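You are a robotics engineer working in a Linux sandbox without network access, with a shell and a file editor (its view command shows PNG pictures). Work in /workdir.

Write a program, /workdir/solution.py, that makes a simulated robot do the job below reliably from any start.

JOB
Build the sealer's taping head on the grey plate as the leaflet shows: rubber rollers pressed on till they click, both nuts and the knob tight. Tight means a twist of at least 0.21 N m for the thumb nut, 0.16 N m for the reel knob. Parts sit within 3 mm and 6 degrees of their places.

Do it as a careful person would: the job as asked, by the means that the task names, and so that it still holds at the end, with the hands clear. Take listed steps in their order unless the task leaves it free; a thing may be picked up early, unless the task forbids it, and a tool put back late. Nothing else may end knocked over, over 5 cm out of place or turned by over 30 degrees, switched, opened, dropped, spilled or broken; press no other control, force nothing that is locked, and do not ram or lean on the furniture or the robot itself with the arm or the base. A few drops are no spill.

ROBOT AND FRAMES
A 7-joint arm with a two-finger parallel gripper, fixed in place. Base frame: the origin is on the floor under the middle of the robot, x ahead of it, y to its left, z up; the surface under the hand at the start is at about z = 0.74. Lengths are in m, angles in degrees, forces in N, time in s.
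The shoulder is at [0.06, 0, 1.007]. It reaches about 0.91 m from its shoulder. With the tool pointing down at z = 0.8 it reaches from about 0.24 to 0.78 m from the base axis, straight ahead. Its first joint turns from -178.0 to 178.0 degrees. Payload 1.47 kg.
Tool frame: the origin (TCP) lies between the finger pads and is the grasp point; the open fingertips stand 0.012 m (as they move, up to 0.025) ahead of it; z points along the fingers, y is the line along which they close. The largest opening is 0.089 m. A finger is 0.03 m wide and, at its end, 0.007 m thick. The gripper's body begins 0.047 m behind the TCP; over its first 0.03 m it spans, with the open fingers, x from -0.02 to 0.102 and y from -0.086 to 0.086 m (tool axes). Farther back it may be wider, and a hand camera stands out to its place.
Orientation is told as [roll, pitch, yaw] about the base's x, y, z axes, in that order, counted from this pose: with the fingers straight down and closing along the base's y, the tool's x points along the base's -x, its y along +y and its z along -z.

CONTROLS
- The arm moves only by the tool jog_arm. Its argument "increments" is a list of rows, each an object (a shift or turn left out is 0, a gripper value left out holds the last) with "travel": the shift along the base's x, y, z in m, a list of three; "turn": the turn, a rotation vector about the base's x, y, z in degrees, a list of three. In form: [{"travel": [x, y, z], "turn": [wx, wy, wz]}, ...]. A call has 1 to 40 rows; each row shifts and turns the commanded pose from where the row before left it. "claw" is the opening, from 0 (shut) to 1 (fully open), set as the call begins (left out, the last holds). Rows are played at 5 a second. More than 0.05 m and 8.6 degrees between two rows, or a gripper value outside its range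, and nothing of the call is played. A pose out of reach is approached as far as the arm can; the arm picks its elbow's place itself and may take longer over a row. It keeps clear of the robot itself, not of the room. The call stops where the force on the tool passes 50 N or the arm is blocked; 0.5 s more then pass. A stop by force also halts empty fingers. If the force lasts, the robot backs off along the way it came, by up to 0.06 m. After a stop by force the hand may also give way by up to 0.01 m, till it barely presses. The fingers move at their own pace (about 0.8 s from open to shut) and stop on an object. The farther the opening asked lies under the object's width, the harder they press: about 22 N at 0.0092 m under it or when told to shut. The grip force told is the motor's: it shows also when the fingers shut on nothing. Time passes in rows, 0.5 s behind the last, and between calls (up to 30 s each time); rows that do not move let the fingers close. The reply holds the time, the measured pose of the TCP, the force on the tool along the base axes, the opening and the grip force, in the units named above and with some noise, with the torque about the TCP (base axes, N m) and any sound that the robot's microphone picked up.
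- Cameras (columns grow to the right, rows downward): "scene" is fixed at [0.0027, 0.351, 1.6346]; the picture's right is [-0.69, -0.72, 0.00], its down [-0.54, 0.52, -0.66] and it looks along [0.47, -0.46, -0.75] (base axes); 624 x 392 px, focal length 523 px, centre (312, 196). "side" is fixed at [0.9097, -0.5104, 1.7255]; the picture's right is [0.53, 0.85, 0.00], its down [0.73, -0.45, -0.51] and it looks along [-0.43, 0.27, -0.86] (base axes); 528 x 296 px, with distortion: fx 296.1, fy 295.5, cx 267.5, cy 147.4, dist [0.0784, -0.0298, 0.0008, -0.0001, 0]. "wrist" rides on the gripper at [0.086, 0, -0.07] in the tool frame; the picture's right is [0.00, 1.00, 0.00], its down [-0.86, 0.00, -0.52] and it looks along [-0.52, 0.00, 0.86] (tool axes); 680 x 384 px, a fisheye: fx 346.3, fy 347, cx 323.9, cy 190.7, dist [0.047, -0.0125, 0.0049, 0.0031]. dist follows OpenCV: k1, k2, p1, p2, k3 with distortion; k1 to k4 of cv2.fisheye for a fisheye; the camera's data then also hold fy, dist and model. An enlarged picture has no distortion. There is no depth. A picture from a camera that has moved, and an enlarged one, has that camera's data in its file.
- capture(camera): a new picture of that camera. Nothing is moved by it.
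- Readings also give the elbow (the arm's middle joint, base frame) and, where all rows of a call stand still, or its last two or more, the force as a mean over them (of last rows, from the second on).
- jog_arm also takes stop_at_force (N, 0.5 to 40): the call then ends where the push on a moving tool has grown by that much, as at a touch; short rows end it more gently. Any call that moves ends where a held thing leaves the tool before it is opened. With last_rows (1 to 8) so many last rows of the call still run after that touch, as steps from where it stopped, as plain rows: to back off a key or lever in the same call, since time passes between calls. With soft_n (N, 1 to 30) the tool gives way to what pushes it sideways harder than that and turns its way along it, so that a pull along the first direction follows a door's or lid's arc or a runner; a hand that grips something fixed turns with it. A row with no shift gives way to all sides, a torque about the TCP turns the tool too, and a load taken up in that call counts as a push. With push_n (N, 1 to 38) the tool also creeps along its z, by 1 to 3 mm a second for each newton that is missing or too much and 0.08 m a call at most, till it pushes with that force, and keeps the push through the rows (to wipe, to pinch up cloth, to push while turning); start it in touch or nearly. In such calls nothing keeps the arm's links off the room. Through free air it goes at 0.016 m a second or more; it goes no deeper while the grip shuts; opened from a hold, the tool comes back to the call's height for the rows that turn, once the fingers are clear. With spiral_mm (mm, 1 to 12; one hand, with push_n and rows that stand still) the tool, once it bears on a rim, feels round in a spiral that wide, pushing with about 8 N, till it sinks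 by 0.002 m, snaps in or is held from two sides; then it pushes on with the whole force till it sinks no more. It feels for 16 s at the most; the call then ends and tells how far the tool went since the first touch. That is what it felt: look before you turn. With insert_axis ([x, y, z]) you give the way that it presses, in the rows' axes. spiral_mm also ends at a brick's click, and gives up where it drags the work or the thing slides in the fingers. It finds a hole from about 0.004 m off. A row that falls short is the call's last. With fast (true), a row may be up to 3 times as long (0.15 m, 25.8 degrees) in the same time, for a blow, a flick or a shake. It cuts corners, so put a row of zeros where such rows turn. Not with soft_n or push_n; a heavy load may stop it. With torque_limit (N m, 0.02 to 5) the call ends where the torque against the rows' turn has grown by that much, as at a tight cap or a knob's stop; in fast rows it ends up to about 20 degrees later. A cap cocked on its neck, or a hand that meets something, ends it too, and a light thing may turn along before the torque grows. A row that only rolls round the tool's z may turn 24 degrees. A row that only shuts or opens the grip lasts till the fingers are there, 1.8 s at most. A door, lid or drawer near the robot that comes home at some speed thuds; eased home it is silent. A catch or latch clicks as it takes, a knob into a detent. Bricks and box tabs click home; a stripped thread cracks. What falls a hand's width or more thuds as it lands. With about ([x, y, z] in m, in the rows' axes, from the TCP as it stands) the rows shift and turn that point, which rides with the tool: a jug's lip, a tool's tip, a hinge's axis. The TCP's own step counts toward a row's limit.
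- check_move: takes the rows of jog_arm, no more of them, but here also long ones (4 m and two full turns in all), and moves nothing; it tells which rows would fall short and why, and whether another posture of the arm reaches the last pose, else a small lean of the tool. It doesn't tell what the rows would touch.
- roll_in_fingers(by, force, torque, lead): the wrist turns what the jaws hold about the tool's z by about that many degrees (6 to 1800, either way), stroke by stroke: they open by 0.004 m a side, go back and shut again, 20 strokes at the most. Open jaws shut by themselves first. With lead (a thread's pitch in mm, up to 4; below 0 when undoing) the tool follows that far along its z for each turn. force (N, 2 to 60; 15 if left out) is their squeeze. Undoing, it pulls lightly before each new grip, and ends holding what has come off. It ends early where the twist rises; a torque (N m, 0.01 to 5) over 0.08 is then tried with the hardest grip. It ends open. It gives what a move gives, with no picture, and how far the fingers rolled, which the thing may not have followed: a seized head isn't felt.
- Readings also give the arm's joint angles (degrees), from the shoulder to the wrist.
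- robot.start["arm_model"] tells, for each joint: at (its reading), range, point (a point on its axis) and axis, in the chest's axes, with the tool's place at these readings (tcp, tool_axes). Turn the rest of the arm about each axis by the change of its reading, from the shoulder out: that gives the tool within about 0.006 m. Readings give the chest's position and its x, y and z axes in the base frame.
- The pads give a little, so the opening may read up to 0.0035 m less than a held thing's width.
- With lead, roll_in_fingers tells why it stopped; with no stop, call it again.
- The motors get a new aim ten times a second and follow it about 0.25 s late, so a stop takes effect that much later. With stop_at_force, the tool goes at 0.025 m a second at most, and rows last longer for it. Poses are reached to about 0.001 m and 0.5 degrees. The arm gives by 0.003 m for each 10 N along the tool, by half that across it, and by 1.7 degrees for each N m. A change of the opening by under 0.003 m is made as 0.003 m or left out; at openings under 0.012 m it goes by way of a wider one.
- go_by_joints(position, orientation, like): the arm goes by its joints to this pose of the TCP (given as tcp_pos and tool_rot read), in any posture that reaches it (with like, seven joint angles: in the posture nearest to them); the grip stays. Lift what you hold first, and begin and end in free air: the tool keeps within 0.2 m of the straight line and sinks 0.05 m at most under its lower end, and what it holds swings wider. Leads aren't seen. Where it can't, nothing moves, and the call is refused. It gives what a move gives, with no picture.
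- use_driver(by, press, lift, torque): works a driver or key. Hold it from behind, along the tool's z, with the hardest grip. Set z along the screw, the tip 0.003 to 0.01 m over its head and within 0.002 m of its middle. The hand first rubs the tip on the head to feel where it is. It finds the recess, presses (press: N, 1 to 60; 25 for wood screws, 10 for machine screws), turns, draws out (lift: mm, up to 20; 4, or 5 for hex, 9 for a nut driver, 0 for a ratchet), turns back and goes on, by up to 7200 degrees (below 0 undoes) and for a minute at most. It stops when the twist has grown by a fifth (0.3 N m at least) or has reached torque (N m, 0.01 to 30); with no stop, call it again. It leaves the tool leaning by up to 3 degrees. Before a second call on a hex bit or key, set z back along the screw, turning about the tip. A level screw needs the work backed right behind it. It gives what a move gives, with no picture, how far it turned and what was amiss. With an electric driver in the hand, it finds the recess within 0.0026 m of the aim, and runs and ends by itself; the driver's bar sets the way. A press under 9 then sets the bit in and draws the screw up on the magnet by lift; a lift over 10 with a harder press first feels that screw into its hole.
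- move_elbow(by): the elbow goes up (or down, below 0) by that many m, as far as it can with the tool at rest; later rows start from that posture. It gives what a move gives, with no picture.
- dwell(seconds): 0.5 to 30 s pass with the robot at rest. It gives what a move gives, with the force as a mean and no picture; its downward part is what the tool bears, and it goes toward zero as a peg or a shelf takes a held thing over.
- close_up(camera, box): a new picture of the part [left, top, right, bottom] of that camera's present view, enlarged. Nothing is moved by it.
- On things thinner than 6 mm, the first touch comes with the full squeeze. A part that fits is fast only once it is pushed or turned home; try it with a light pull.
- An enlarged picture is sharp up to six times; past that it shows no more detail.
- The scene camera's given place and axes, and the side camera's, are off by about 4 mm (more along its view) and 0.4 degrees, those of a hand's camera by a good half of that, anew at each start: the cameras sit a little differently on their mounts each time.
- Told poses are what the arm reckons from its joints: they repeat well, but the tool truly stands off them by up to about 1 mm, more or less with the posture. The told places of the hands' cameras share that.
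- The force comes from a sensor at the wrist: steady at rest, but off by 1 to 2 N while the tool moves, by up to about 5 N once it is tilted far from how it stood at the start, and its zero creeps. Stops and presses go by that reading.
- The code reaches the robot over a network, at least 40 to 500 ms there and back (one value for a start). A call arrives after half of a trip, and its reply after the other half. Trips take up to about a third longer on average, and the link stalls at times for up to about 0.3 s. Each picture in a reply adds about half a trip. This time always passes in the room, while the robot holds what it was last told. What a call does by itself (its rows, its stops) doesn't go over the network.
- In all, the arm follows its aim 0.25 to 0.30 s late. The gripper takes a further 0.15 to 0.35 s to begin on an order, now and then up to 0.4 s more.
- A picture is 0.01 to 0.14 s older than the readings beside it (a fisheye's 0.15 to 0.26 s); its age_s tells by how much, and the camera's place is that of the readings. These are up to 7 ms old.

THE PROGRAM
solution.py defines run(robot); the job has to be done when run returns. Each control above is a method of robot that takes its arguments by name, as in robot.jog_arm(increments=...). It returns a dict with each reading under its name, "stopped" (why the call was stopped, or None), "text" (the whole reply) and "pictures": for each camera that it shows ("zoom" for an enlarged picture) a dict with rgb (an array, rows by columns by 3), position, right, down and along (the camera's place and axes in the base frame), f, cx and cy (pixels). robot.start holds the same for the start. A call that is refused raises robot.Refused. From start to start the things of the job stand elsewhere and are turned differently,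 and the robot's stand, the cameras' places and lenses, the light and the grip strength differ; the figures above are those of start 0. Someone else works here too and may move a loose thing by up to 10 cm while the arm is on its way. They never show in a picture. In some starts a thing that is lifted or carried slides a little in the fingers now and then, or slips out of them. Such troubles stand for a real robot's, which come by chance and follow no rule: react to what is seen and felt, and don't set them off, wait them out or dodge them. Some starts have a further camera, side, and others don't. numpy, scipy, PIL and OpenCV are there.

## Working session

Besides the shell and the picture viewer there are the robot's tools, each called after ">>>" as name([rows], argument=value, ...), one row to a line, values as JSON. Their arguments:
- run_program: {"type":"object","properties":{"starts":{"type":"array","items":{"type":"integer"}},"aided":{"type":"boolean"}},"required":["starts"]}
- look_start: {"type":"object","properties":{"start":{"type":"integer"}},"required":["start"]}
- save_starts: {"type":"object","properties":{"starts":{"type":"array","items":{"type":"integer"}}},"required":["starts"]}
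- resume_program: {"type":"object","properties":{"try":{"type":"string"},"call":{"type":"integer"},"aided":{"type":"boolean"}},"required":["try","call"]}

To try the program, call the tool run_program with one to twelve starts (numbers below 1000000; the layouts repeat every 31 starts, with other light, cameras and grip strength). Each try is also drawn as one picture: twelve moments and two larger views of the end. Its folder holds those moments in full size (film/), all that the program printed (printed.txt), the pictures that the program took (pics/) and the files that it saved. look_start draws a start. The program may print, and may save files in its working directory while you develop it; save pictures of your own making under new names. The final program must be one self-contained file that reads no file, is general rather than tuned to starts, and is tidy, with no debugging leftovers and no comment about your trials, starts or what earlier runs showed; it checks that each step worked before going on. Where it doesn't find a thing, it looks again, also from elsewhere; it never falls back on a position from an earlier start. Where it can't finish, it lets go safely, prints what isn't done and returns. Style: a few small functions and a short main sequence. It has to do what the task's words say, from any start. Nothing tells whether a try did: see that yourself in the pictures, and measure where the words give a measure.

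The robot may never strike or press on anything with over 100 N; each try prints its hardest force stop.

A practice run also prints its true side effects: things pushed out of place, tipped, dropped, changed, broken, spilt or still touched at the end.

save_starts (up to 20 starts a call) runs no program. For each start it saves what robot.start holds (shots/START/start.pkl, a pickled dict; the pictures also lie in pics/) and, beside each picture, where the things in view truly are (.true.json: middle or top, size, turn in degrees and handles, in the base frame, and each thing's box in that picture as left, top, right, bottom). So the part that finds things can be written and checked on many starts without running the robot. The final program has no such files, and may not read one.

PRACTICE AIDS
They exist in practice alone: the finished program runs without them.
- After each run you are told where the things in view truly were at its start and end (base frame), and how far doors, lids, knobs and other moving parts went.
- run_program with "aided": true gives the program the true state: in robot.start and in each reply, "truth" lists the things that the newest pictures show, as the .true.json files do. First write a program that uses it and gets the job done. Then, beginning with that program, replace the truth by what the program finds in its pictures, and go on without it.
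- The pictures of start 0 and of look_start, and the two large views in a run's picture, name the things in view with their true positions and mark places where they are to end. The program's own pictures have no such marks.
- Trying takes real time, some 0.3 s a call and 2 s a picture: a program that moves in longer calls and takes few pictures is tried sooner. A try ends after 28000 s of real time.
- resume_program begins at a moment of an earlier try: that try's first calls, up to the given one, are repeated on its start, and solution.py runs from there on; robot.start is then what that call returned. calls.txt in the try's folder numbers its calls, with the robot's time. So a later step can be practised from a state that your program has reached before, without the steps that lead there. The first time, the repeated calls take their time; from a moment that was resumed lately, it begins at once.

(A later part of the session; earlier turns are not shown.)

```bash
cd /workdir && ls && cat build.sh && wc -l v_*.py m_*.py && grep -n "look_on_pin" -A32 m_bench.py | head -120
```

```text
base.py
br.sh
build.sh
dims.py
geo.py
m_act.py
m_arm.py
m_bench.py
m_plan.py
off.py
old1
old2
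old3
old4
old6
old7
pics
runs
sh.sh
shots
solution.py
start0
t_aid.py
t_common.py
t_drop.py
t_e1.py
t_e10.py
t_e11.py
t_e12.py
t_e13.py
t_e2.py
t_e3.py
t_e4.py
t_e5.py
t_e6.py
t_e7.py
t_e8.py
t_e9.py
t_log.py
t_res.py
t_skip.py
t_survey.py
tmp
tools.py
v_core.py
v_find.py
v_fit.py
v_parts.py
v_search.py
#!/bin/bash
cd /workdir; cat v_core.py v_parts.py v_fit.py v_find.py v_search.py m_arm.py m_plan.py m_bench.py m_act.py "$@" > solution.py; python3 -c "import ast;ast.parse(open('solution.py').read())"
  135 v_core.py
   90 v_find.py
  139 v_fit.py
   51 v_parts.py
  257 v_search.py
  309 m_act.py
  155 m_arm.py
  206 m_bench.py
  217 m_plan.py
 1559 total
174:    def look_on_pin(self):
175-        """Take down the wanted part if it has dropped onto its pin."""
176-        kind, views = self.wanted.kind, self.from_two_sides(self.wanted)
177-        guesses = [Thing(kind, raised(self.wanted.pose, height)) for height in (0, 8 * MM)]
178-        share, thing = top(settle(guess, views, self.hand.mount, self.things, (4, 3, 2, 1.5), loose=1) for guess in guesses)
179-        if share > enough(kind) + 0.1 * (self.doubts(thing) - 1):
180-            thing.sure = True
181-            self.things.append(thing)
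182-
183-    def search(self, kind, bearings, least):
184-        """Scan for a part, and examine the likeliest places: rather those that look new and have not failed before."""
185-        views = self.scan(bearings, next(self.rounds))
186-        hopes = {thing: score - 0.4 * looks_the_same(thing, self.hand.mount, views, self.first_views) - 0.35 * self.doubts(thing)
187-                 for score, thing in locate(self.layers(views), self.table, kind, self.things)}
188-        for thing in sorted((thing for thing in hopes if hopes[thing] > least), key=hopes.get, reverse=True)[:3]:
189-            if self.examine(thing):
190-                return self.things.append(thing)
191-            self.doubted.append(thing)
192-        if kind == self.wanted.kind:
193:            self.look_on_pin()
194-
195-    def lose(self, thing):
196-        """A part is not where it was: look for it nearby."""
197-        self.things.remove(thing)
198-        self.doubted.append(thing)
199-        self.search(thing.kind, self.around(thing.middle), least=LIKELY)
200-
201-    def spare(self, kind):
202-        """The nearest loose part of this kind; if none is known, the whole table is searched."""
203-        loose = [thing for thing in self.things if thing.kind == kind and not thing.fitted]
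204-        if not loose:
205-            self.search(kind, BEARINGS - 6, least=0)
206-        return min(loose, key=lambda thing: np.linalg.norm(thing.middle - self.hand.pose[:3, 3]), default=None)
```

```bash
cd /workdir && cat v_core.py v_parts.py v_fit.py v_find.py
```

```text
"""Builds the carton sealer's taping head.

The hand camera surveys the table, and shape models are fitted to the edges in its pictures. Each part is then
taken, measured in the fingers, brought over its pin and let down by touch, in the order of the leaflet.
"""
import re
from collections import namedtuple
from contextlib import suppress
from functools import cache, lru_cache
from itertools import cycle, product

import cv2
import numpy as np
from scipy.spatial import cKDTree
from scipy.spatial.transform import Rotation


# ---------------------------------------------------------------- shapes and poses

MM = 0.001
Solid = namedtuple('Solid', 'kind x y a b z0 z1')


def cyl(x, y, radius, z0, z1, kind='cyl'):
    return Solid(kind, *(MM * np.array([x, y, radius, radius, z0, z1])))


def hole(x, y, radius, z0, z1):
    return cyl(x, y, radius, z0, z1, 'hole')


def box(x0, x1, y0, y1, z0, z1):
    return Solid('box', *(MM * np.array([(x0 + x1) / 2, (y0 + y1) / 2, abs(x1 - x0) / 2, abs(y1 - y0) / 2, z0, z1])))


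def pose(shift=(0, 0, 0), turn=(0, 0, 0)):
    """A 4x4 pose from a shift (m) and a rotation vector (degrees)."""
    T = np.eye(4)
    T[:3, :3] = Rotation.from_rotvec(np.array(turn, float), degrees=True).as_matrix()
    T[:3, 3] = shift
    return T


inv = np.linalg.inv


def apply(T, points):
    return np.asarray(points) @ T[:3, :3].T + T[:3, 3]


def raised(T, height):
    return pose((0, 0, height)) @ T


def rotation_of(T):
    return Rotation.from_matrix(T[:3, :3]).as_rotvec(degrees=True)


def apart(T, other):
    """How far two poses differ (m); a degree counts as a millimetre."""
    return max(np.linalg.norm((T - other)[:3, 3]), np.linalg.norm(rotation_of(T @ inv(other))) * MM)


def hidden(points, eye, solids, margin=-0.3 * MM):
    """Which points have one of the solids between them and the eye."""
    ray = eye - points + 1e-9
    result = np.zeros(len(points), bool)
    for s in solids:
        if s.kind == 'hole':
            continue
        start = points - [s.x, s.y, (s.z0 + s.z1) / 2]
        half = np.array([s.a, s.b, (s.z1 - s.z0) / 2]) + margin
        ends = np.array([(-half - start) / ray, (half - start) / ray])
        enter, leave = ends.min(0).max(1), ends.max(0).min(1)
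        if s.kind == 'cyl':
            speed = (ray[:, :2] ** 2).sum(1)
            middle = -(start[:, :2] * ray[:, :2]).sum(1) / speed
            square = middle ** 2 - ((start[:, :2] ** 2).sum(1) - half[0] ** 2) / speed
            chord = np.sqrt(np.maximum(square, 0))
            enter, leave = np.maximum(enter, middle - chord), np.minimum(leave, middle + chord)
        result |= np.maximum(enter, 0) < np.minimum(leave, 1)
    return result


def line(a, b, step):
    a, b = np.array(a), np.array(b)
    length = np.linalg.norm(b - a)
    t = np.linspace(0, 1, int(length / step + 0.437) + 2)[1:-1, None]
    return np.hstack([a + t * (b - a), 0 * t + (b - a) / length])


def circle(s, z, step):
    t = np.linspace(0, 2 * np.pi, max(12, int(2 * np.pi * s.a / step)), endpoint=False)
    return np.column_stack([s.x + s.a * np.cos(t), s.y + s.a * np.sin(t), z + 0 * t, -np.sin(t), np.cos(t), 0 * t])


def all_edges(solids, eye, step):
    found = []
    for s in solids:
        if s.kind == 'box':
            corners = [(s.x + i * s.a, s.y + j * s.b) for i, j in ((-1, -1), (1, -1), (1, 1), (-1, 1))]
            for a, b in zip(corners, corners[1:] + corners[:1]):
                found += [line((*a, z), (*b, z), step) for z in (s.z0, s.z1)]
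                found.append(line((*a, s.z0), (*a, s.z1), step))
            continue
        found += [circle(s, z, step / 2 if s.kind == 'hole' else step) for z in (s.z0, s.z1)]
        distance = np.hypot(eye[0] - s.x, eye[1] - s.y)
        if s.kind == 'cyl' and distance > 1.5 * s.a:
            for side in (-1, 1):
                t = np.arctan2(eye[1] - s.y, eye[0] - s.x) + side * np.arccos(s.a / distance)
                rim = (s.x + s.a * np.cos(t), s.y + s.a * np.sin(t))
                found.append(line((*rim, s.z0), (*rim, s.z1), step))
    return np.vstack(found)


def edges(solids, eye, step):
    """Points and tangents of the edges and outlines that the eye sees, in the solids' own frame."""
    found = all_edges(solids, eye, step)
    found = found[~hidden(found[:, :3], eye, solids)]
    return found[:, :3], found[:, 3:]


def fill(solids, step):
    """A grid of points inside the solids and outside their holes."""
    blocks = []
    for s in solids:
        if s.kind != 'hole':
            spans = ((s.x - s.a, s.x + s.a), (s.y - s.b, s.y + s.b), (s.z0, s.z1))
            grid = np.stack(np.meshgrid(*(np.linspace(a, b, int((b - a) / step) + 2) for a, b in spans)), -1).reshape(-1, 3)
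            blocks.append(grid if s.kind == 'box' else grid[np.hypot(*(grid[:, :2] - [s.x, s.y]).T) < s.a + step / 4])
    points = np.vstack(blocks)
    for s in solids:
        if s.kind == 'hole':
            points = points[np.hypot(*(points[:, :2] - [s.x, s.y]).T) > s.a]
    return points


# ---------------------------------------------------------------- the parts (sizes in mm)

def tube(radius, height, bore=4.55):
    """Its chamfers make a tube look a little smaller than it is."""
    return [cyl(0, 0, radius - 0.07, 0.5, height - 0.4), hole(0, 0, bore, 0.4, height - 0.4)]


def swing_arm(length):
    return tube(9.05, 56) + [box(-10.9, length + 10.9, -10.9, 10.9, 0.4, 7.3), hole(length / 2, 0, 4, 0, 7.3),
                             cyl(length, 0, 3.92, 7.3, 58.9)]


def screw_cap(radius, height, boss_radius, boss_height):
    return [cyl(0, 0, radius, boss_height, height), cyl(0, 0, boss_radius, 0, boss_height), hole(0, 0, 4.77, 0, height)]


DECK = 12
ROW = [(-147.65 + 34 * k, 45) for k in range(6)]
SPINDLE = (105.3, 15)
SHAPES = {
    'plate': [box(-164.9, 164.9, -79.9, 79.9, 3.2, 10.8), cyl(*SPINDLE, 4.95, DECK, 75), cyl(*SPINDLE, 3.92, 75, 85.5)]
    + [cyl(*at, 3.92, DECK, 67 if 0 < k < 5 else 86.5) for k, at in enumerate(ROW)]
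    + [cyl(*at, 2.92, DECK, 25) for at in ((-120.9, -0.4), (-4.2, 8.8))]
    + [cyl(x, -30, 2.92, DECK, 35) for x in (-72.7, -54.7)],
    'long arm': swing_arm(92),
    'short arm': swing_arm(74),
    'knurled roller': tube(10.9, 55, 4.7),
    'guide roller': tube(9.5, 55),
    'spacer': tube(8.05, 57.8),
    'cover': [box(-98.8, 98.8, -19.85, 19.85, 0.4, 4.8), box(-49.6, 49.6, 17.15, 19.85, 4.8, 15.8),
              box(-49.6, 49.6, -19.85, -17.15, 4.8, 15.8), hole(-85, 0, 4.75, 0, 4.8), hole(85, 0, 4.75, 0, 4.8)],
    'nut': screw_cap(13.75, 14.7, 8, 4.7),
    'red roller': tube(17, 50) + [hole(0, 0, 8.7, 0.4, 49.6)],
    'black roller': tube(17, 50) + [hole(0, 0, 8.7, 0.4, 49.6)],
    'brush': [box(-16.9, 16.9, -9, 9, 0.2, 47.7), box(-13, 13, -25, -9, 4, 45),
              hole(-9, 0, 3.9, 0.2, 47.7), hole(9, 0, 3.9, 0.2, 47.7)],
    'hub': tube(11.1, 64, 5.55) + [cyl(0, 0, 45.9, 0.4, 2.7), box(-36.8, 36.8, -1.9, 1.9, 2.7, 44),
                                   box(-1.9, 1.9, -36.8, 36.8, 2.7, 44)],
    'tape': tube(53.9, 48, 37.9),
    'knob': screw_cap(19.95, 19.7, 9.5, 7),
    'peg board': [box(-103.5, 103.5, -61.5, 61.5, 0.5, 7.5)] + [cyl(x, y, 3, 7.5, 22) for x in (-76.5, 0, 76.5) for y in (-35.5, 35.5)],
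    'leaflet': [box(51, 135, 61, 77, 0, 0.1), cyl(165, 56, 22, 0, 0.1), box(49.5, 191, 16, 84, -0.1, 0), box(-210, 210, 4, 310, -1, 0)],
}


@cache
def cloud(kind):
    """Points that fill a part."""
    return fill(SHAPES[kind], (4 if kind in ('plate', 'leaflet', 'peg board', 'tape') else 2.5) * MM)


# ---------------------------------------------------------------- fitting shapes to pictures

def finger_reach(opening):
    """How far the fingertips stand ahead of the TCP at this opening."""
    return float(np.interp(opening, [0, 0.02, 0.04, 0.06, 0.075, 0.089], [0.025, 0.0248, 0.0234, 0.0202, 0.0166, 0.012]))


def finger_solids(opening):
    """The fingers and their links in the tool frame."""
    gap, tip = opening / 2 / MM, finger_reach(opening) / MM
    steps = [(15.5, 0, 7, -40, 0), (11, 0, 14, -40, -17), (16, 1, 25, -60, -36), (16, 10, 42, -75, -48)]
    return [box(-wide, wide, side * (gap + inner), side * (gap + outer), tip + back, tip + front)
            for wide, inner, outer, back, front in steps for side in (-1, 1)]


class View:
    """A picture of the hand camera, with the pose of the tool that carried it."""

    def __init__(self, picture, tool, opening):
        self.data, self.tool, self.fingers = picture, tool, finger_solids(opening)

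    def smoothed(self):
        return cv2.GaussianBlur(self.data['rgb'].astype(np.float32), (0, 0), 0.8)

    @lru_cache(4)
    def slopes(self):
        return np.dstack([cv2.Scharr(self.smoothed(), -1, *d, scale=1 / 32) for d in ((1, 0), (0, 1))])

    def eye(self, mount):
        return (self.tool @ mount)[:3, 3]

    def pixels(self, mount, points):
        return project(self.data, apply(inv(self.tool @ mount), points))

    def inside(self, pixels):
        return ((pixels > 2) & (pixels < np.array(self.data['rgb'].shape[1::-1]) - 3)).all(-1)

    def sees(self, mount, points, margin=MM):
        """Which points are in the picture and not behind the fingers."""
        behind = hidden(apply(inv(self.tool), points), mount[:3, 3], self.fingers, margin)
        return self.inside(self.pixels(mount, points)) & ~behind


def project(data, points):
    """Pixels of points given in the camera frame."""
    depth, off_axis = np.maximum(points[..., 2], 1e-3), np.hypot(points[..., 0], points[..., 1]) + 1e-9
    scale = 1 / depth
    if data.get('model') == 'fisheye':
        angle = np.arctan2(off_axis, depth)
        scale = angle * np.polyval([*data['dist'][::-1], 1], angle ** 2) / off_axis
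    return points[..., :2] * scale[..., None] * [data['f'], data.get('fy', data['f'])] + [data['cx'], data['cy']]


def sample(image, pixels):
    pixels = pixels.astype(np.float32)
    return np.dstack([cv2.remap(image[..., i:i + 3], pixels, None, cv2.INTER_LINEAR)
                      for i in range(0, image.shape[2], 3)])


Matches = namedtuple('Matches', 'points normals pixels weights metres')


def match_edges(view, mount, solids, place, reach, others=()):
    """For the model's visible edge points, the best picture edge within reach along each normal."""
    to_camera = inv(view.tool @ mount) @ place
    eye = inv(to_camera)[:3, 3]
    points, tangents = edges(solids, eye, 1.5 * MM)
    pixels = project(view.data, apply(to_camera, points))
    keep = view.sees(mount, apply(place, points), 0.7 * MM)
    for other in others:
        to_other = inv(other.pose) @ place
        keep &= ~hidden(apply(to_other, points), apply(to_other, eye), SHAPES[other.kind], MM)
    if not keep.any():
        return None
    points, pixels = points[keep], pixels[keep]
    along = project(view.data, apply(to_camera, points + 1e-4 * tangents[keep])) - pixels
    along /= np.linalg.norm(along, axis=1, keepdims=True) + 1e-9
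    normals = along[:, ::-1] * [1, -1]
    metres = np.linalg.norm(points - eye, axis=1) / view.data['f']
    span = max(reach / np.median(metres), 2)
    offsets = np.arange(-int(span) - 1, int(span) + 2)
    track = pixels[:, None] + offsets[:, None] * normals[:, None]
    slopes = sum(sample(view.slopes(), track + k * along[:, None]) for k in (-2, 0, 2)) / 3
    across, sideways = (np.linalg.norm(slopes[..., :3] * d[:, :1, None] + slopes[..., 3:] * d[:, 1:, None], axis=2)
                        for d in (normals, along))
    middle = across[:, 1:-1]
    peaks = (middle >= across[:, :-2]) & (middle > across[:, 2:]) & view.inside(track[:, 1:-1])
    strength = np.maximum(across - 2.5 * sideways - 1, 0)[:, 1:-1] * peaks
    best = (np.sqrt(strength) * np.exp(-(offsets[1:-1] / span) ** 2)).argmax(1)
    rows = np.arange(len(points))
    a, b, c = (across[rows, best + k] for k in range(3))
    shift = offsets[best + 1] + np.clip((a - c) / (2 * (a + c - 2 * b) - 1e-6), -0.5, 0.5)
    weights = strength[rows, best] / (strength[rows, best] + 6)
    return Matches(points, normals, pixels + shift[:, None] * normals, weights, metres)


def misses(view, mount, place, found):
    """How far (m) each matched edge lies from the model's."""
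    pixels = project(view.data, apply(inv(view.tool @ mount) @ place, found.points))
    return ((pixels - found.pixels) * found.normals).sum(1) * found.metres


def nudged(T, change):
    """A pose shifted (mm), and perhaps turned (degrees), in its own frame."""
    return T @ pose(np.multiply(change[:3], MM), change[3:] if len(change) > 3 else (0, 0, 0))


def fit(views, mount, thing, spread, reaches, others=(), pivot=None, mount_spread=None):
    """Bring a model onto the edges in the views; spread is how far (mm, degrees) each freedom may be off.

    Returns its pose, the camera mount, and the share of its visible edges that the pictures bear out.
    """
    spread = np.array([*spread, *(mount_spread or [])], float)
    x, share, solids, place = np.zeros(len(spread)), 0, SHAPES[thing.kind], thing.pose
    pivot = place if pivot is None else pivot

    def unpack(x):
        return nudged(pivot, x[:6]) @ inv(pivot) @ place, nudged(mount, x[6:]) if mount_spread else mount

    def residuals(x, pairs):
        return np.concatenate([misses(view, *unpack(x)[::-1], found) for view, found in pairs]) / MM

    for reach in reaches:
        pairs = [(view, match_edges(view, unpack(x)[1], solids, unpack(x)[0], reach * MM, others)) for view in views]
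        pairs = [pair for pair in pairs if pair[1]]
        if not pairs:
            return place, mount, 0
        error, strength = residuals(x, pairs), np.concatenate([found.weights for _, found in pairs])
        slope = np.transpose([residuals(x + 0.01 * unit, pairs) - error for unit in np.eye(len(x))]) / 0.01
        step = 0 * x
        for _ in range(8):
            weight = 10 * strength / (1 + ((error + slope @ step) / (reach / 3)) ** 2) ** 2
            step = -np.linalg.solve(slope.T @ (slope * weight[:, None]) + np.diag(spread ** -2),
                                    slope.T @ (weight * error) + x / spread ** 2)
        x = x + step
        share = np.mean((strength > 0.2) & (abs(error + slope @ step) < reaches[-1] / 2))
    return *unpack(x), share


# ---------------------------------------------------------------- finding things

TABLE = 0.74
CELL, RUNG, RUNGS = 2 * MM, 4 * MM, 23


def tones(rgb, white):
    """Brightness and two colour ratios (logarithmic), against the picture's light background."""
    logs = np.log(rgb + 12)
    tone = np.dstack([logs.mean(2), logs[..., 0] - logs[..., 1], logs[..., 2] - logs[..., 1]])
    return tone - np.float32([np.percentile(tone[::6, ::6, 0], 78), *white])


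class Layers:
    """Maps from above at a ladder of heights: the edges that the views agree on, and the colours."""

    def __init__(self, views, mount, white=(0, 0), rungs=RUNGS):
        self.views, self.mount = views, mount
        eyes = np.array([view.eye(mount) for view in views])
        side = 8 * int((eyes[:, 2].max() - TABLE) * 2.2 / CELL / 8)
        self.corner = eyes[:, :2].min(0) - side * CELL / 2
        starts = np.round((eyes[:, :2] - eyes[:, :2].min(0)) / CELL).astype(int)
        self.shape = tuple(starts.max(0) + side)
        self.edges, self.tones = np.zeros((rungs, *self.shape), np.complex64), np.zeros((rungs, *self.shape, 3), np.float16)
        images, coarse = [tones(view.smoothed(), white) for view in views], np.mgrid[3.5:side:8, 3.5:side:8].transpose(1, 2, 0)
        for rung in range(rungs):
            total = np.zeros((*self.shape, 6), np.float32)
            for view, image, (i, j) in zip(views, images, starts):
                points = np.insert(self.corner + (coarse + (i, j)) * CELL, 2, TABLE + rung * RUNG, axis=2)
                total[i:i + side, j:j + side] += self.from_above(view, image, points, side)
            if rung == 0:
                self.seen = total[..., 5] > 0.25
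            total /= total[..., 5:] + 0.02
            self.edges[rung], self.tones[rung] = total[..., 0] + 1j * total[..., 1], total[..., 2:5]

    def from_above(self, view, image, points, side):
        """One view laid onto a level: doubled edge direction, tones and one, each times the view's weight there."""
        eye, pixels = view.eye(self.mount), view.pixels(self.mount, points)
        weight = view.sees(self.mount, points.reshape(-1, 3), 4 * MM).reshape(points.shape[:2])
        weight = cv2.erode(weight.astype(np.float32), None) * ((eye[2] - points[..., 2]) / np.linalg.norm(points - eye, axis=2)) ** 4
        flat = sample(image, cv2.resize(pixels, (side, side)))
        dx, dy = (cv2.Scharr(flat, -1, *d, scale=1 / 32) for d in ((0, 1), (1, 0)))
        xx, yy, xy = (cv2.transform(term, np.ones((1, 3))) for term in (dx * dx, dy * dy, dx * dy))
        norm = xx + yy + 0.03 ** 2
        return np.dstack([(yy - xx) / norm, -2 * xy / norm, flat, np.ones_like(xx)]) * cv2.resize(weight.astype(np.float32), (side, side))[..., None]

    def offsets(self, points, yaw):
        """Where in the flattened maps these points lie, turned by yaw and seen from a cell at their foot."""
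        i, j, rung = np.round(apply(pose(turn=(0, 0, yaw)), points) / [CELL, CELL, RUNG]).astype(int).T
        return (np.clip(rung, 0, RUNGS - 1) * self.shape[0] + i) * self.shape[1] + j

    def places(self, cells):
        rung, i, j = np.unravel_index(cells, self.edges.shape)
        return np.column_stack([self.corner[0] + i * CELL, self.corner[1] + j * CELL, TABLE + rung * RUNG])


class Table:
    """The tabletop, found by its long straight edges: its pose, its colour, and the wall at its right end."""

    SIZE = np.array([0.7, 1.2])

    def __init__(self, layers):
        cells = np.flatnonzero(layers.seen)
        spots, edges, found = layers.places(cells), layers.edges.take(cells), []
        for yaw in np.arange(-70, 70, 0.5):
            (front, x), (ends, y) = (self.sides(spots, edges, np.radians(yaw + 90 * k), self.SIZE[k], *span)
                                     for k, span in enumerate(((0.4, 0.9), (-0.5, 0.3))))
            found.append((front + ends, yaw, x, y))
        _, yaw, x, y = max(found)
        self.pose = pose(turn=(0, 0, yaw)) @ pose((x, y, TABLE))
        self.white = np.median(layers.tones.reshape(-1, 3)[cells[self.margin(spots) > 0], 1:].astype(float), axis=0)
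        self.wall = apply(self.pose, fill([box(-500, 400, -625, -615, 0, 500)], 0.02))

    @staticmethod
    def sides(spots, edges, angle, apart, low, high):
        """The strength of the best two lines across this direction and so far apart, and their middle."""
        along, middles = spots[:, :2] @ [np.cos(angle), np.sin(angle)], np.arange(low, high, 2 * CELL)
        lines, bounds = np.histogram(along, np.arange(-1.5, 1.5, 2 * CELL), weights=-(edges * np.exp(-2j * angle)).real)
        strength = sum(np.interp(middles + side * apart / 2, bounds[1:] - CELL, lines) for side in (-1, 1))
        return strength.max(), middles[strength.argmax()]

    def margin(self, points):
        """How far inside the edges the points lie."""
        return (self.SIZE / 2 - abs(apply(inv(self.pose), points)[..., :2])).min(-1)

    def margin_on_next(self, points):
        """The same for the table that adjoins at the left end, onto which a round part may roll."""
        return self.margin(points - self.SIZE[1] * self.pose[:3, 1])
```

```bash
cd /workdir && cat v_search.py m_arm.py
```

```text
TONES = {'plate': (-.73, -.07, .11), 'cover': (-.25, .09, -.55), 'leaflet': (-.55, .1, -.54), 'peg board': (-.2, -.07, .1),
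         'tape': (-.29, .2, -.37), 'hub': (-.6, -.68, .12), 'long arm': (-.42, -.33, .31), 'short arm': (.07, -.01, .04),
         'red roller': (-.62, .84, 0), 'black roller': (-1.08, -.01, .07), 'brush': (-.38, .47, -.55),
         'knob': (-.97, -.02, .09), 'nut': (-.62, .17, -.62), 'knurled roller': (-.5, .13, -.44),
         'guide roller': (-.48, -.48, -.23), 'spacer': (-.2, -.01, .03)}
POLISHED = (-.12, -.02, .06)  # a lying spacer: lighter or darker than the table by what it mirrors, but always bluer
RUBBERS = ('red roller', 'black roller')
TUBES = ('knurled roller', 'guide roller', 'spacer') + RUBBERS
CAPS = ('nut', 'knob')
ROUND = TUBES + CAPS + ('tape',)
DECKS = {'plate': DECK * MM, 'peg board': 8 * MM}
UPRIGHT, LYING, OVERTURNED = (0, 0, 0), (0, 90, 0), (180, 0, 0)
RESTS = {'leaflet': [(60, 0, 0)], 'brush': [UPRIGHT, (-90, 0, 0), (90, 0, 0), LYING]}
RESTS |= dict.fromkeys(RUBBERS, [LYING, UPRIGHT])
RESTS |= dict.fromkeys(('knurled roller', 'guide roller', 'spacer', 'tape'), [UPRIGHT, LYING])
RESTS |= dict.fromkeys(('long arm', 'short arm'), [UPRIGHT, (92, 0, 0), (-92, 0, 0)])
RESTS |= dict.fromkeys(CAPS, [UPRIGHT, LYING, OVERTURNED])


def bottom(kind, place):
    return apply(place, cloud(kind))[:, 2].min()


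def resting(kind, turn):
    """A part turned so, with the middle of its first solid over the origin and its lowest point at zero."""
    T, first = pose(turn=turn), SHAPES[kind][0]
    middle = apply(T, (first.x, first.y, (first.z0 + first.z1) / 2))
    lowest = bottom(kind, T) if any(turn) and kind != 'leaflet' else 0
    return pose((-middle[0], -middle[1], -lowest)) @ T


def some(rows, count):
    return rows[np.random.default_rng(0).permutation(len(rows))[:count]]


def marks(solids, rest):
    """What shows of a resting part from above: rows of edge points with tangents, face points, and points around it."""
    eye = apply(inv(rest), (0, 0, 1))
    points, tangents = edges(solids, eye, CELL)
    rims = np.hstack([apply(rest, points), tangents @ rest[:3, :3].T])
    faces = fill(solids[:1] + [s for s in solids if s.kind == 'hole'], CELL)
    faces = apply(rest, faces[~hidden(faces + 1.5 * MM * rest[2, :3], eye, solids, 0.2 * MM)])
    around = apply(rest, edges(solids[:1], eye, CELL)[0])
    around[:, :2] += 6 * MM * np.sign(around[:, :2])
    return rims[(abs(rims[:, 5]) < 0.9) & (rims[:, 2] < RUNGS * RUNG)], faces, around


class Template:
    """A part that rests in a given way, to be tried at cells of the layers."""

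    def __init__(self, layers, kind, rest):
        self.polished = kind == 'spacer' and abs(rest[2, 2]) < 0.5
        self.layers, self.tone = layers, np.float32(POLISHED if self.polished else TONES[kind])
        self.grey = abs(self.tone[1:]).max() < 0.15
        self.leeway = np.float32((0.35 if self.grey else 0.8, *np.hypot((0.14, 0.18), 0.35 * self.tone[1:])))
        self.rims, self.faces, self.around = marks(SHAPES[kind], rest)
        self.streaks = np.hstack([self.faces, 0 * self.faces + rest[:3, 2]])

    def outline(self, cells, rims, yaw=0):
        headings = np.exp(-2j * (np.arctan2(rims[:, 4], rims[:, 3]) + np.radians(yaw))).astype(np.complex64)
        return sum((self.layers.edges.take(cells + offset, mode='clip') * heading).real
                   for offset, heading in zip(self.layers.offsets(rims[:, :3], yaw), headings)) / len(rims)

    def tones(self, cells, points, yaw):
        return (self.layers.tones.reshape(-1, 3).take(cells + offset, 0, mode='clip') for offset in self.layers.offsets(points, yaw))

    def colour(self, cells, points, yaw=0):
        return sum((1 + (((tone - self.tone) / self.leeway) ** 2).sum(-1)) ** -2
                   for tone in self.tones(cells, points, yaw)) / len(points)

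    def score(self, cells, yaw, count):
        faces, around = some(self.faces, count // 5), some(self.around, count // 5)
        inside, outside = (np.mean(list(self.tones(cells, points, yaw)), 0, dtype=np.float32) for points in (faces, around))
        lighter, _, bluer = (inside - outside).T
        score = self.outline(cells, some(self.rims, count), yaw) + np.minimum(self.colour(cells, faces, yaw), 0.5)
        if self.polished:
            gleam = self.outline(cells, some(self.streaks, count // 3), yaw)
            return score + gleam - np.clip(0.7 - 0.5 * np.maximum(lighter, 0) - 6 * bluer, 0.4, 0.8)
        too_faint = np.clip((0.6 * self.tone[0] - lighter) * np.sign(self.tone[0]), 0, 0.4)
        return score - too_faint * self.grey


def best(cells, scores, count):
    return cells[np.argpartition(-scores, min(count, len(scores) - 1))[:count]]


def guesses(layers, kind, rest, cells, count=8):
    """The likeliest poses of a part that rests in this way, with their scores."""
    first, upright, template = SHAPES[kind][0], abs(rest[2, 2]) > 0.99, Template(layers, kind, rest)
    rims, faces = template.rims, template.faces
    core = some(faces[np.hypot(*faces[:, :2].T).argsort()[:5000 if kind == 'plate' else 60]], 8)
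    cells = cells[np.max([template.colour(cells, core, yaw) for yaw in (0, 60, 120)], 0) > 0.12]
    if upright and first.kind == 'cyl':
        cells = best(cells, template.outline(cells, some(rims[abs((rims[:, :2] * rims[:, 3:5]).sum(1)) < 1e-6], 30)), 3000)
    step = max(np.degrees(1.5 * CELL / np.hypot(*rims[:, :2].T).max()), 1.5)
    found, result = [], []
    for yaw in [0] if upright and kind in ROUND else np.arange(0, 180 if kind in TUBES else 360, step):
        kept = best(cells, template.outline(cells, some(rims, 10), yaw), 4000)
        kept = best(kept, template.score(kept, yaw, 30), 150)
        found.append(np.column_stack([template.score(kept, yaw, 150), layers.places(kept), 0 * kept + yaw]))
    found = np.vstack(found)
    while len(found) and len(result) < count:
        score, x, y, z, yaw = found[found[:, 0].argmax()]
        result.append((score, pose((x, y, z), (0, 0, yaw)) @ rest))
        found = found[np.hypot(*(found[:, 1:3] - (x, y)).T) > 15 * MM]
    return result


class Thing:
    """Something on the table.

    It is sure once its way of resting is known, and keyed once its two like ends are told apart;
    shunned are the grasps that failed on it.
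    """

    def __init__(self, kind, place, keyed=False):
        self.kind, self.pose, self.keyed, self.sure, self.fitted, self.shunned = kind, place, keyed, False, False, []

    @property
    def points(self):
        return apply(self.pose, cloud(self.kind))

    @property
    def middle(self):
        return apply(self.pose, cloud(self.kind).mean(0))

    @property
    def outline(self):
        return some(self.points, 300)

    def is_like(self, other):
        turn = rotation_of(other.pose @ inv(self.pose))
        return other.kind == self.kind and apart(pose(other.middle - self.middle, turn), pose()) < 0.012

    def hides(self, points, eye, solids=slice(None)):
        return hidden(apply(inv(self.pose), points), apply(inv(self.pose), eye), SHAPES[self.kind][solids])


def bristles_seen(brush, views, mount):
    """How well the views bear out the side that a brush's bristles are on: they are far darker than its orange body."""
    body, bristles = (apply(brush.pose, fill([solid], 3 * MM)) for solid in SHAPES['brush'][:2])
    votes = []
    for view in views:
        light, dark = (np.log(sample(view.data['rgb'], view.pixels(mount, points)[None])[0, :, 0] + 12.0) for points in (body, bristles))
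        shown = view.sees(mount, bristles) & ~brush.hides(bristles, view.eye(mount), slice(1))
        votes.append(shown * np.clip(light.max() - dark - 1, -0.3, 0.3))
    return np.mean(votes)


def settle(thing, views, mount, others, reaches, loose=0.03):
    """Fit a resting thing to the views, its height and tilt only so loosely; returns the share borne out, and the result."""
    place, _, share = fit(views, mount, thing, (4, 4, 0.6 * loose, 2 * loose, 2 * loose, 4), reaches, others, pose(thing.middle))
    found, turned = Thing(thing.kind, place), Thing(thing.kind, place @ pose(turn=(0, 0, 180)))
    backwards = thing.kind == 'brush' and bristles_seen(turned, views, mount) > bristles_seen(found, views, mount) + 0.08
    return share, turned if backwards else found


def top(pairs):
    return max(pairs, key=lambda pair: pair[0])


def round_about(kind, place, step):
    """A thing at this place and at the eight next to it."""
    return [Thing(kind, pose((x, y, 0)) @ place) for x, y in product((-step, 0, step), repeat=2)]


def in_sight(thing, views, mount, others):
    """How much of a thing the views would show, that is neither inside nor behind the others."""
    points = some(thing.points, 100)
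    return 1 - np.mean([np.any([other.hides(points, view.eye(mount)) for other in others], 0) for view in views])


def enough(kind):
    """The share of a part's edges that a close look must bear out; fluted rims and bristles fit their shapes less well."""
    return {'nut': 0.33, 'knob': 0.33, 'brush': 0.45}.get(kind, 0.55)


def end_for_end(kind):
    return pose((0, 0, SHAPES[kind][0].z0 + SHAPES[kind][0].z1), (0, 180, 0))


def mistaken_for(kind):
    """The turns that leave a part looking much the same, though it isn't."""
    if kind in ('long arm', 'short arm'):
        return [pose((SHAPES[kind][-1].x, 0, 0), (0, 0, 180))]
    return [end_for_end(kind)] * (kind in CAPS)


def variants(thing):
    """The thing as it seems to lie or as it may be mistaken, at its place and next to it."""
    return [guess for turn in [pose()] + mistaken_for(thing.kind) for guess in round_about(thing.kind, thing.pose @ turn, 8 * MM)]


def propped(thing):
    """The ways in which a nut or a knob may lean on something at this place."""
    return [Thing(thing.kind, pose((*thing.middle[:2], TABLE), (0, 0, yaw)) @ resting(thing.kind, (0, lean, 0)))
            for lean, yaw in product(range(30, 180, 30), range(0, 360, 45)) if thing.kind in CAPS]


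def floor_under(thing, others):
    """The height of the table, or of a plate under the thing's middle, whichever is nearer to its lowest point."""
    under = [other.kind for other in others if other.hides([thing.middle - (0, 0, 0.2)], thing.middle, slice(1))[0]]
    return min((TABLE + DECKS.get(kind, 0) for kind in under + ['table']), key=lambda z: abs(z - bottom(thing.kind, thing.pose)))


def at_rest(thing, others):
    """The thing's pose, set level and stood on its floor where it is nearly so."""
    up, middle = thing.pose[2, :3], thing.middle
    ups = [pose(turn=turn)[2, :3] for turn in RESTS.get(thing.kind, [UPRIGHT])]
    ups += [up * (1, 1, 0) / (np.hypot(*up[:2]) + 1e-9)] * (thing.kind in ROUND)
    turn = np.degrees(np.cross(thing.pose[:3, :3] @ max(ups, key=up.dot), (0, 0, 1)))
    level = pose(middle, turn) @ pose(-middle) @ thing.pose
    place = level if abs(apply(level, cloud(thing.kind)) - thing.points)[:, 2].max() < 3 * MM else thing.pose
    height = bottom(thing.kind, place) - floor_under(thing, others)
    return raised(place, -height) if height < 4 * MM else place


def free_cells(layers, table, known, rolls):
    """The cells where a part may rest: on the table, or on or against something flat."""
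    ground = np.zeros(layers.shape, np.uint8)
    for thing in known:
        points = thing.points - [*layers.corner, TABLE]
        i, j, rung = np.round(points / [CELL, CELL, RUNG]).astype(int).T
        inside = (i >= 0) & (j >= 0) & (i < ground.shape[0]) & (j < ground.shape[1])
        np.maximum.at(ground, (i[inside], j[inside]), np.clip(rung[inside], 0, 2 if thing.kind == 'peg board' else 9))
    ground = cv2.dilate(ground, None, iterations=2)
    free = np.flatnonzero((ground < 4) & layers.seen)
    spots = layers.places(free)
    free = free[(table.margin(spots) > 0.012) | rolls & (table.margin_on_next(spots) > 0.02)]
    nearby = cv2.dilate(ground * (ground < 4), None, iterations=8)
    return np.unique([free + ground.size * level.take(free).astype(int) for level in (ground, nearby)])


def nearest(views, mount, thing):
    return sorted(views, key=lambda view: np.linalg.norm(view.eye(mount) - thing.middle))


def looks_the_same(thing, mount, now, earlier):
    """Whether two sets of views show the same colours at a thing's place."""
    views, points = [nearest(views, mount, thing)[0] for views in (now, earlier)], some(thing.points, 200)[None]
    new, old = (sample(tones(view.smoothed(), (0, 0)), view.pixels(mount, points)) for view in views)
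    return np.median(np.linalg.norm(new - old, axis=2)) < 0.11


def locate(layers, table, kind, known):
    """The places where the layers may show a part of this kind beside the known things, the best first, with their scores."""
    turns, cells, found = RESTS.get(kind, [UPRIGHT]), free_cells(layers, table, known, kind in ROUND), []
    for turn in turns:
        for score, place in guesses(layers, kind, resting(kind, turn), cells):
            views = nearest(layers.views, layers.mount, Thing(kind, place))[:3]
            share, thing = settle(Thing(kind, place), views, layers.mount, known, (4, 3, 2, 1.5), 1 if any(turn) else 0.03)
            thing.sure = not any(turn)
            unusual = sum((turn != turns[0], bottom(kind, place) > TABLE + 10 * MM, table.margin(thing.middle) < 0))
            found.append((score + 1.5 * share + in_sight(thing, views, layers.mount, known) - 1 - 0.2 * unusual, thing))
    return sorted(found, key=lambda pair: -pair[0])


# ---------------------------------------------------------------- the arm

WIDEST = 0.089
DOWN = pose(turn=(0, 180, 0))


def frame(axes, origin):
    T = pose(origin)
    T[:3, :3] = Rotation.from_matrix(np.transpose(axes)).as_matrix()
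    return T


class Arm:
    """Kinematics, for the posture with the elbow up and in the upright plane through the wrist."""

    def __init__(self, start):
        model, chest = start['arm_model'], frame(start['chest axes'], start['chest position'])
        self.points, self.axes = apply(chest, model['point']), np.array(model['axis']) @ chest[:3, :3].T
        self.at, (low, high) = np.array(model['at']), np.transpose(model['range'])
        self.low, self.high = low + [15, 15, 0, 33, 55, 25, 7], high - [15, 15, 0, 5, 55, 15, 7]
        self.tool, self.shoulder = chest @ frame(model['tool_axes'], model['tcp']), self.points[0]
        self.column = fill([cyl(*self.shoulder[:2] / MM, 100, TABLE / MM, self.shoulder[2] / MM + 60)], 0.02)

    def forward(self, joints):
        """The tool's pose, and a point and the direction of each joint's axis."""
        T, points, axes = np.eye(4), [], []
        for turn, point, axis in zip(Rotation.from_rotvec(self.axes * (joints - self.at)[:, None], degrees=True).as_matrix(),
                                     self.points, self.axes):
            points.append(apply(T, point))
            axes.append(T[:3, :3] @ axis)
            T[:3, 3] += T[:3, :3] @ (point - turn @ point)
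            T[:3, :3] = T[:3, :3] @ turn
        return T @ self.tool, np.array(points), np.array(axes)

    def bearing(self, point):
        return np.degrees(np.arctan2(point[1] - self.shoulder[1], point[0] - self.shoulder[0]))

    def solve(self, goal):
        """Joint angles for a tool pose, or None if it is not within comfortable reach."""
        bearing = self.bearing(apply(goal, (0, 0, -0.25)))
        spin = bearing - np.degrees(np.arctan2(-goal[0, 1], goal[1, 1])) + 180
        for bend in (55, -25):
            joints = self.converge(np.array([bearing, 25, 0, 80, 0, bend, spin], float), goal)
            if joints is not None and ((joints > self.low) & (joints < self.high)).all():
                return joints
        return None

    def converge(self, joints, goal):
        used = [0, 1, 3, 4, 5, 6]
        for _ in range(15):
            T, points, axes = self.forward(joints)
            error = np.append(goal[:3, 3] - T[:3, 3], np.radians(rotation_of(goal @ inv(T))))
            if abs(error).max() < 1e-3:
                return (joints + 180) % 360 - 180
            jacobian = np.hstack([np.cross(axes, T[:3, 3] - points), axes]).T
            change = np.degrees(np.linalg.lstsq(jacobian[:, used], error, rcond=1e-3)[0])
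            joints[used] += change / max(1, abs(change).max() / 25)
        return None


class Trouble(Exception):
    """A step that did not work out."""


class Hand:
    """The gripper and the hand camera, commanded by absolute poses."""

    def __init__(self, robot):
        self.robot, self.reading, self.arm = robot, robot.start, Arm(robot.start)
        self.lens = robot.start['pictures']['wrist']
        self.told_mount = self.mount = inv(self.pose) @ frame([self.lens[k] for k in ('right', 'down', 'along')], self.lens['position'])
        self.aim, self.sounds = self.pose, ''

    @property
    def pose(self):
        turn = Rotation.from_euler('xyz', self.reading['tool_rot'], degrees=True)
        return pose(self.reading['tcp_pos'], turn.as_rotvec(degrees=True)) @ DOWN

    @property
    def opening(self):
        return self.reading['gripper_width']

    @property
    def joints(self):
        return np.array(self.reading['joint angles'])

    def do(self, control, aim=None, **arguments):
        """Call a control; returns why it stopped early, or None."""
        try:
            self.reading = getattr(self.robot, control)(**arguments)
        except self.robot.Refused as why:
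            raise Trouble(f'{control} was refused: {why}')
        pressing = np.linalg.norm(self.reading['force']) > 8
        followed = aim is not None and not self.reading['stopped'] and (pressing or apart(aim, self.pose) <= 3 * MM)
        self.aim = aim if followed else self.pose
        self.sounds += str(self.reading.get('heard') or '')
        return self.reading['stopped']

    def move(self, goal, stride=0.03, **options):
        """Go in a straight line."""
        shift, turn = goal[:3, 3] - self.aim[:3, 3], rotation_of(goal @ inv(self.aim))
        count = min(int(max(np.linalg.norm(shift) / stride, np.linalg.norm(turn) / 7)) + 1, 39)
        rows = [{'travel': (shift / count).tolist(), 'turn': (turn / count).tolist()}] * count + [{}]
        stopped = self.do('jog_arm', goal, increments=rows, **options)
        if stopped and 'left the tool' in stopped:
            raise Trouble('the part has slipped out of the fingers')
        return stopped

    def reach(self, goal, **options):
        """Go in a straight line, and get there."""
        for _ in range(3):
            stopped = self.move(goal, **options)
            if stopped:
                raise Trouble(stopped)
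            if apart(goal, self.pose) <= 3 * MM:
                return
        raise Trouble('the arm fell short')

    def fly(self, goal, joints):
        """Go by the joints through free air, or in a straight line where that is refused."""
        angles = Rotation.from_matrix((goal @ DOWN)[:3, :3]).as_euler('xyz', degrees=True)
        try:
            stopped = self.do('go_by_joints', goal, position=goal[:3, 3].tolist(), orientation=angles.tolist(), like=joints.tolist())
        except Trouble:
            stopped = self.move(goal)
        if stopped:
            raise Trouble(stopped)

    def carry(self, joints):
        """Go to a posture at a gentle pace, so that a part that slips is not thrown; the elbow is set right piece by piece."""
        pieces = int((abs(joints - self.joints) / (20, 20, 20, 20, 30, 30, 60)).max()) + 1
        for posture in np.linspace(self.joints, joints, pieces + 1)[1:]:
            goal = self.arm.forward(posture)[0]
            stopped = self.move(goal, stride=0.02)
            if stopped:
                raise Trouble(stopped)
            if abs(self.joints - posture).max() > 8 or apart(goal, self.pose) > 3 * MM:
                self.fly(goal, posture)

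    def grip(self, opening):
        self.do('jog_arm', self.aim, increments=[{}] * 6, claw=float(np.clip(opening / WIDEST, 0, 1)))

    def look(self):
        return View(self.robot.capture(camera='wrist')['pictures']['wrist'], self.pose, self.opening)

    def look_closely(self, points):
        """An enlarged picture of the part of the view that holds the points."""
        pixels = project(self.lens, apply(inv(self.pose @ self.mount), points))
        size = np.array(self.lens['rgb'].shape[1::-1])
        half = np.clip(np.ptp(pixels, axis=0).max() / 2 + 25, 70, size.min() / 2)
        middle = np.clip((pixels.min(0) + pixels.max(0)) / 2, half, size - half)
        region = [int(edge) for edge in (*(middle - half), *(middle + half))]
        return View(self.robot.close_up(camera='wrist', box=region)['pictures']['zoom'], self.pose, self.opening)
```

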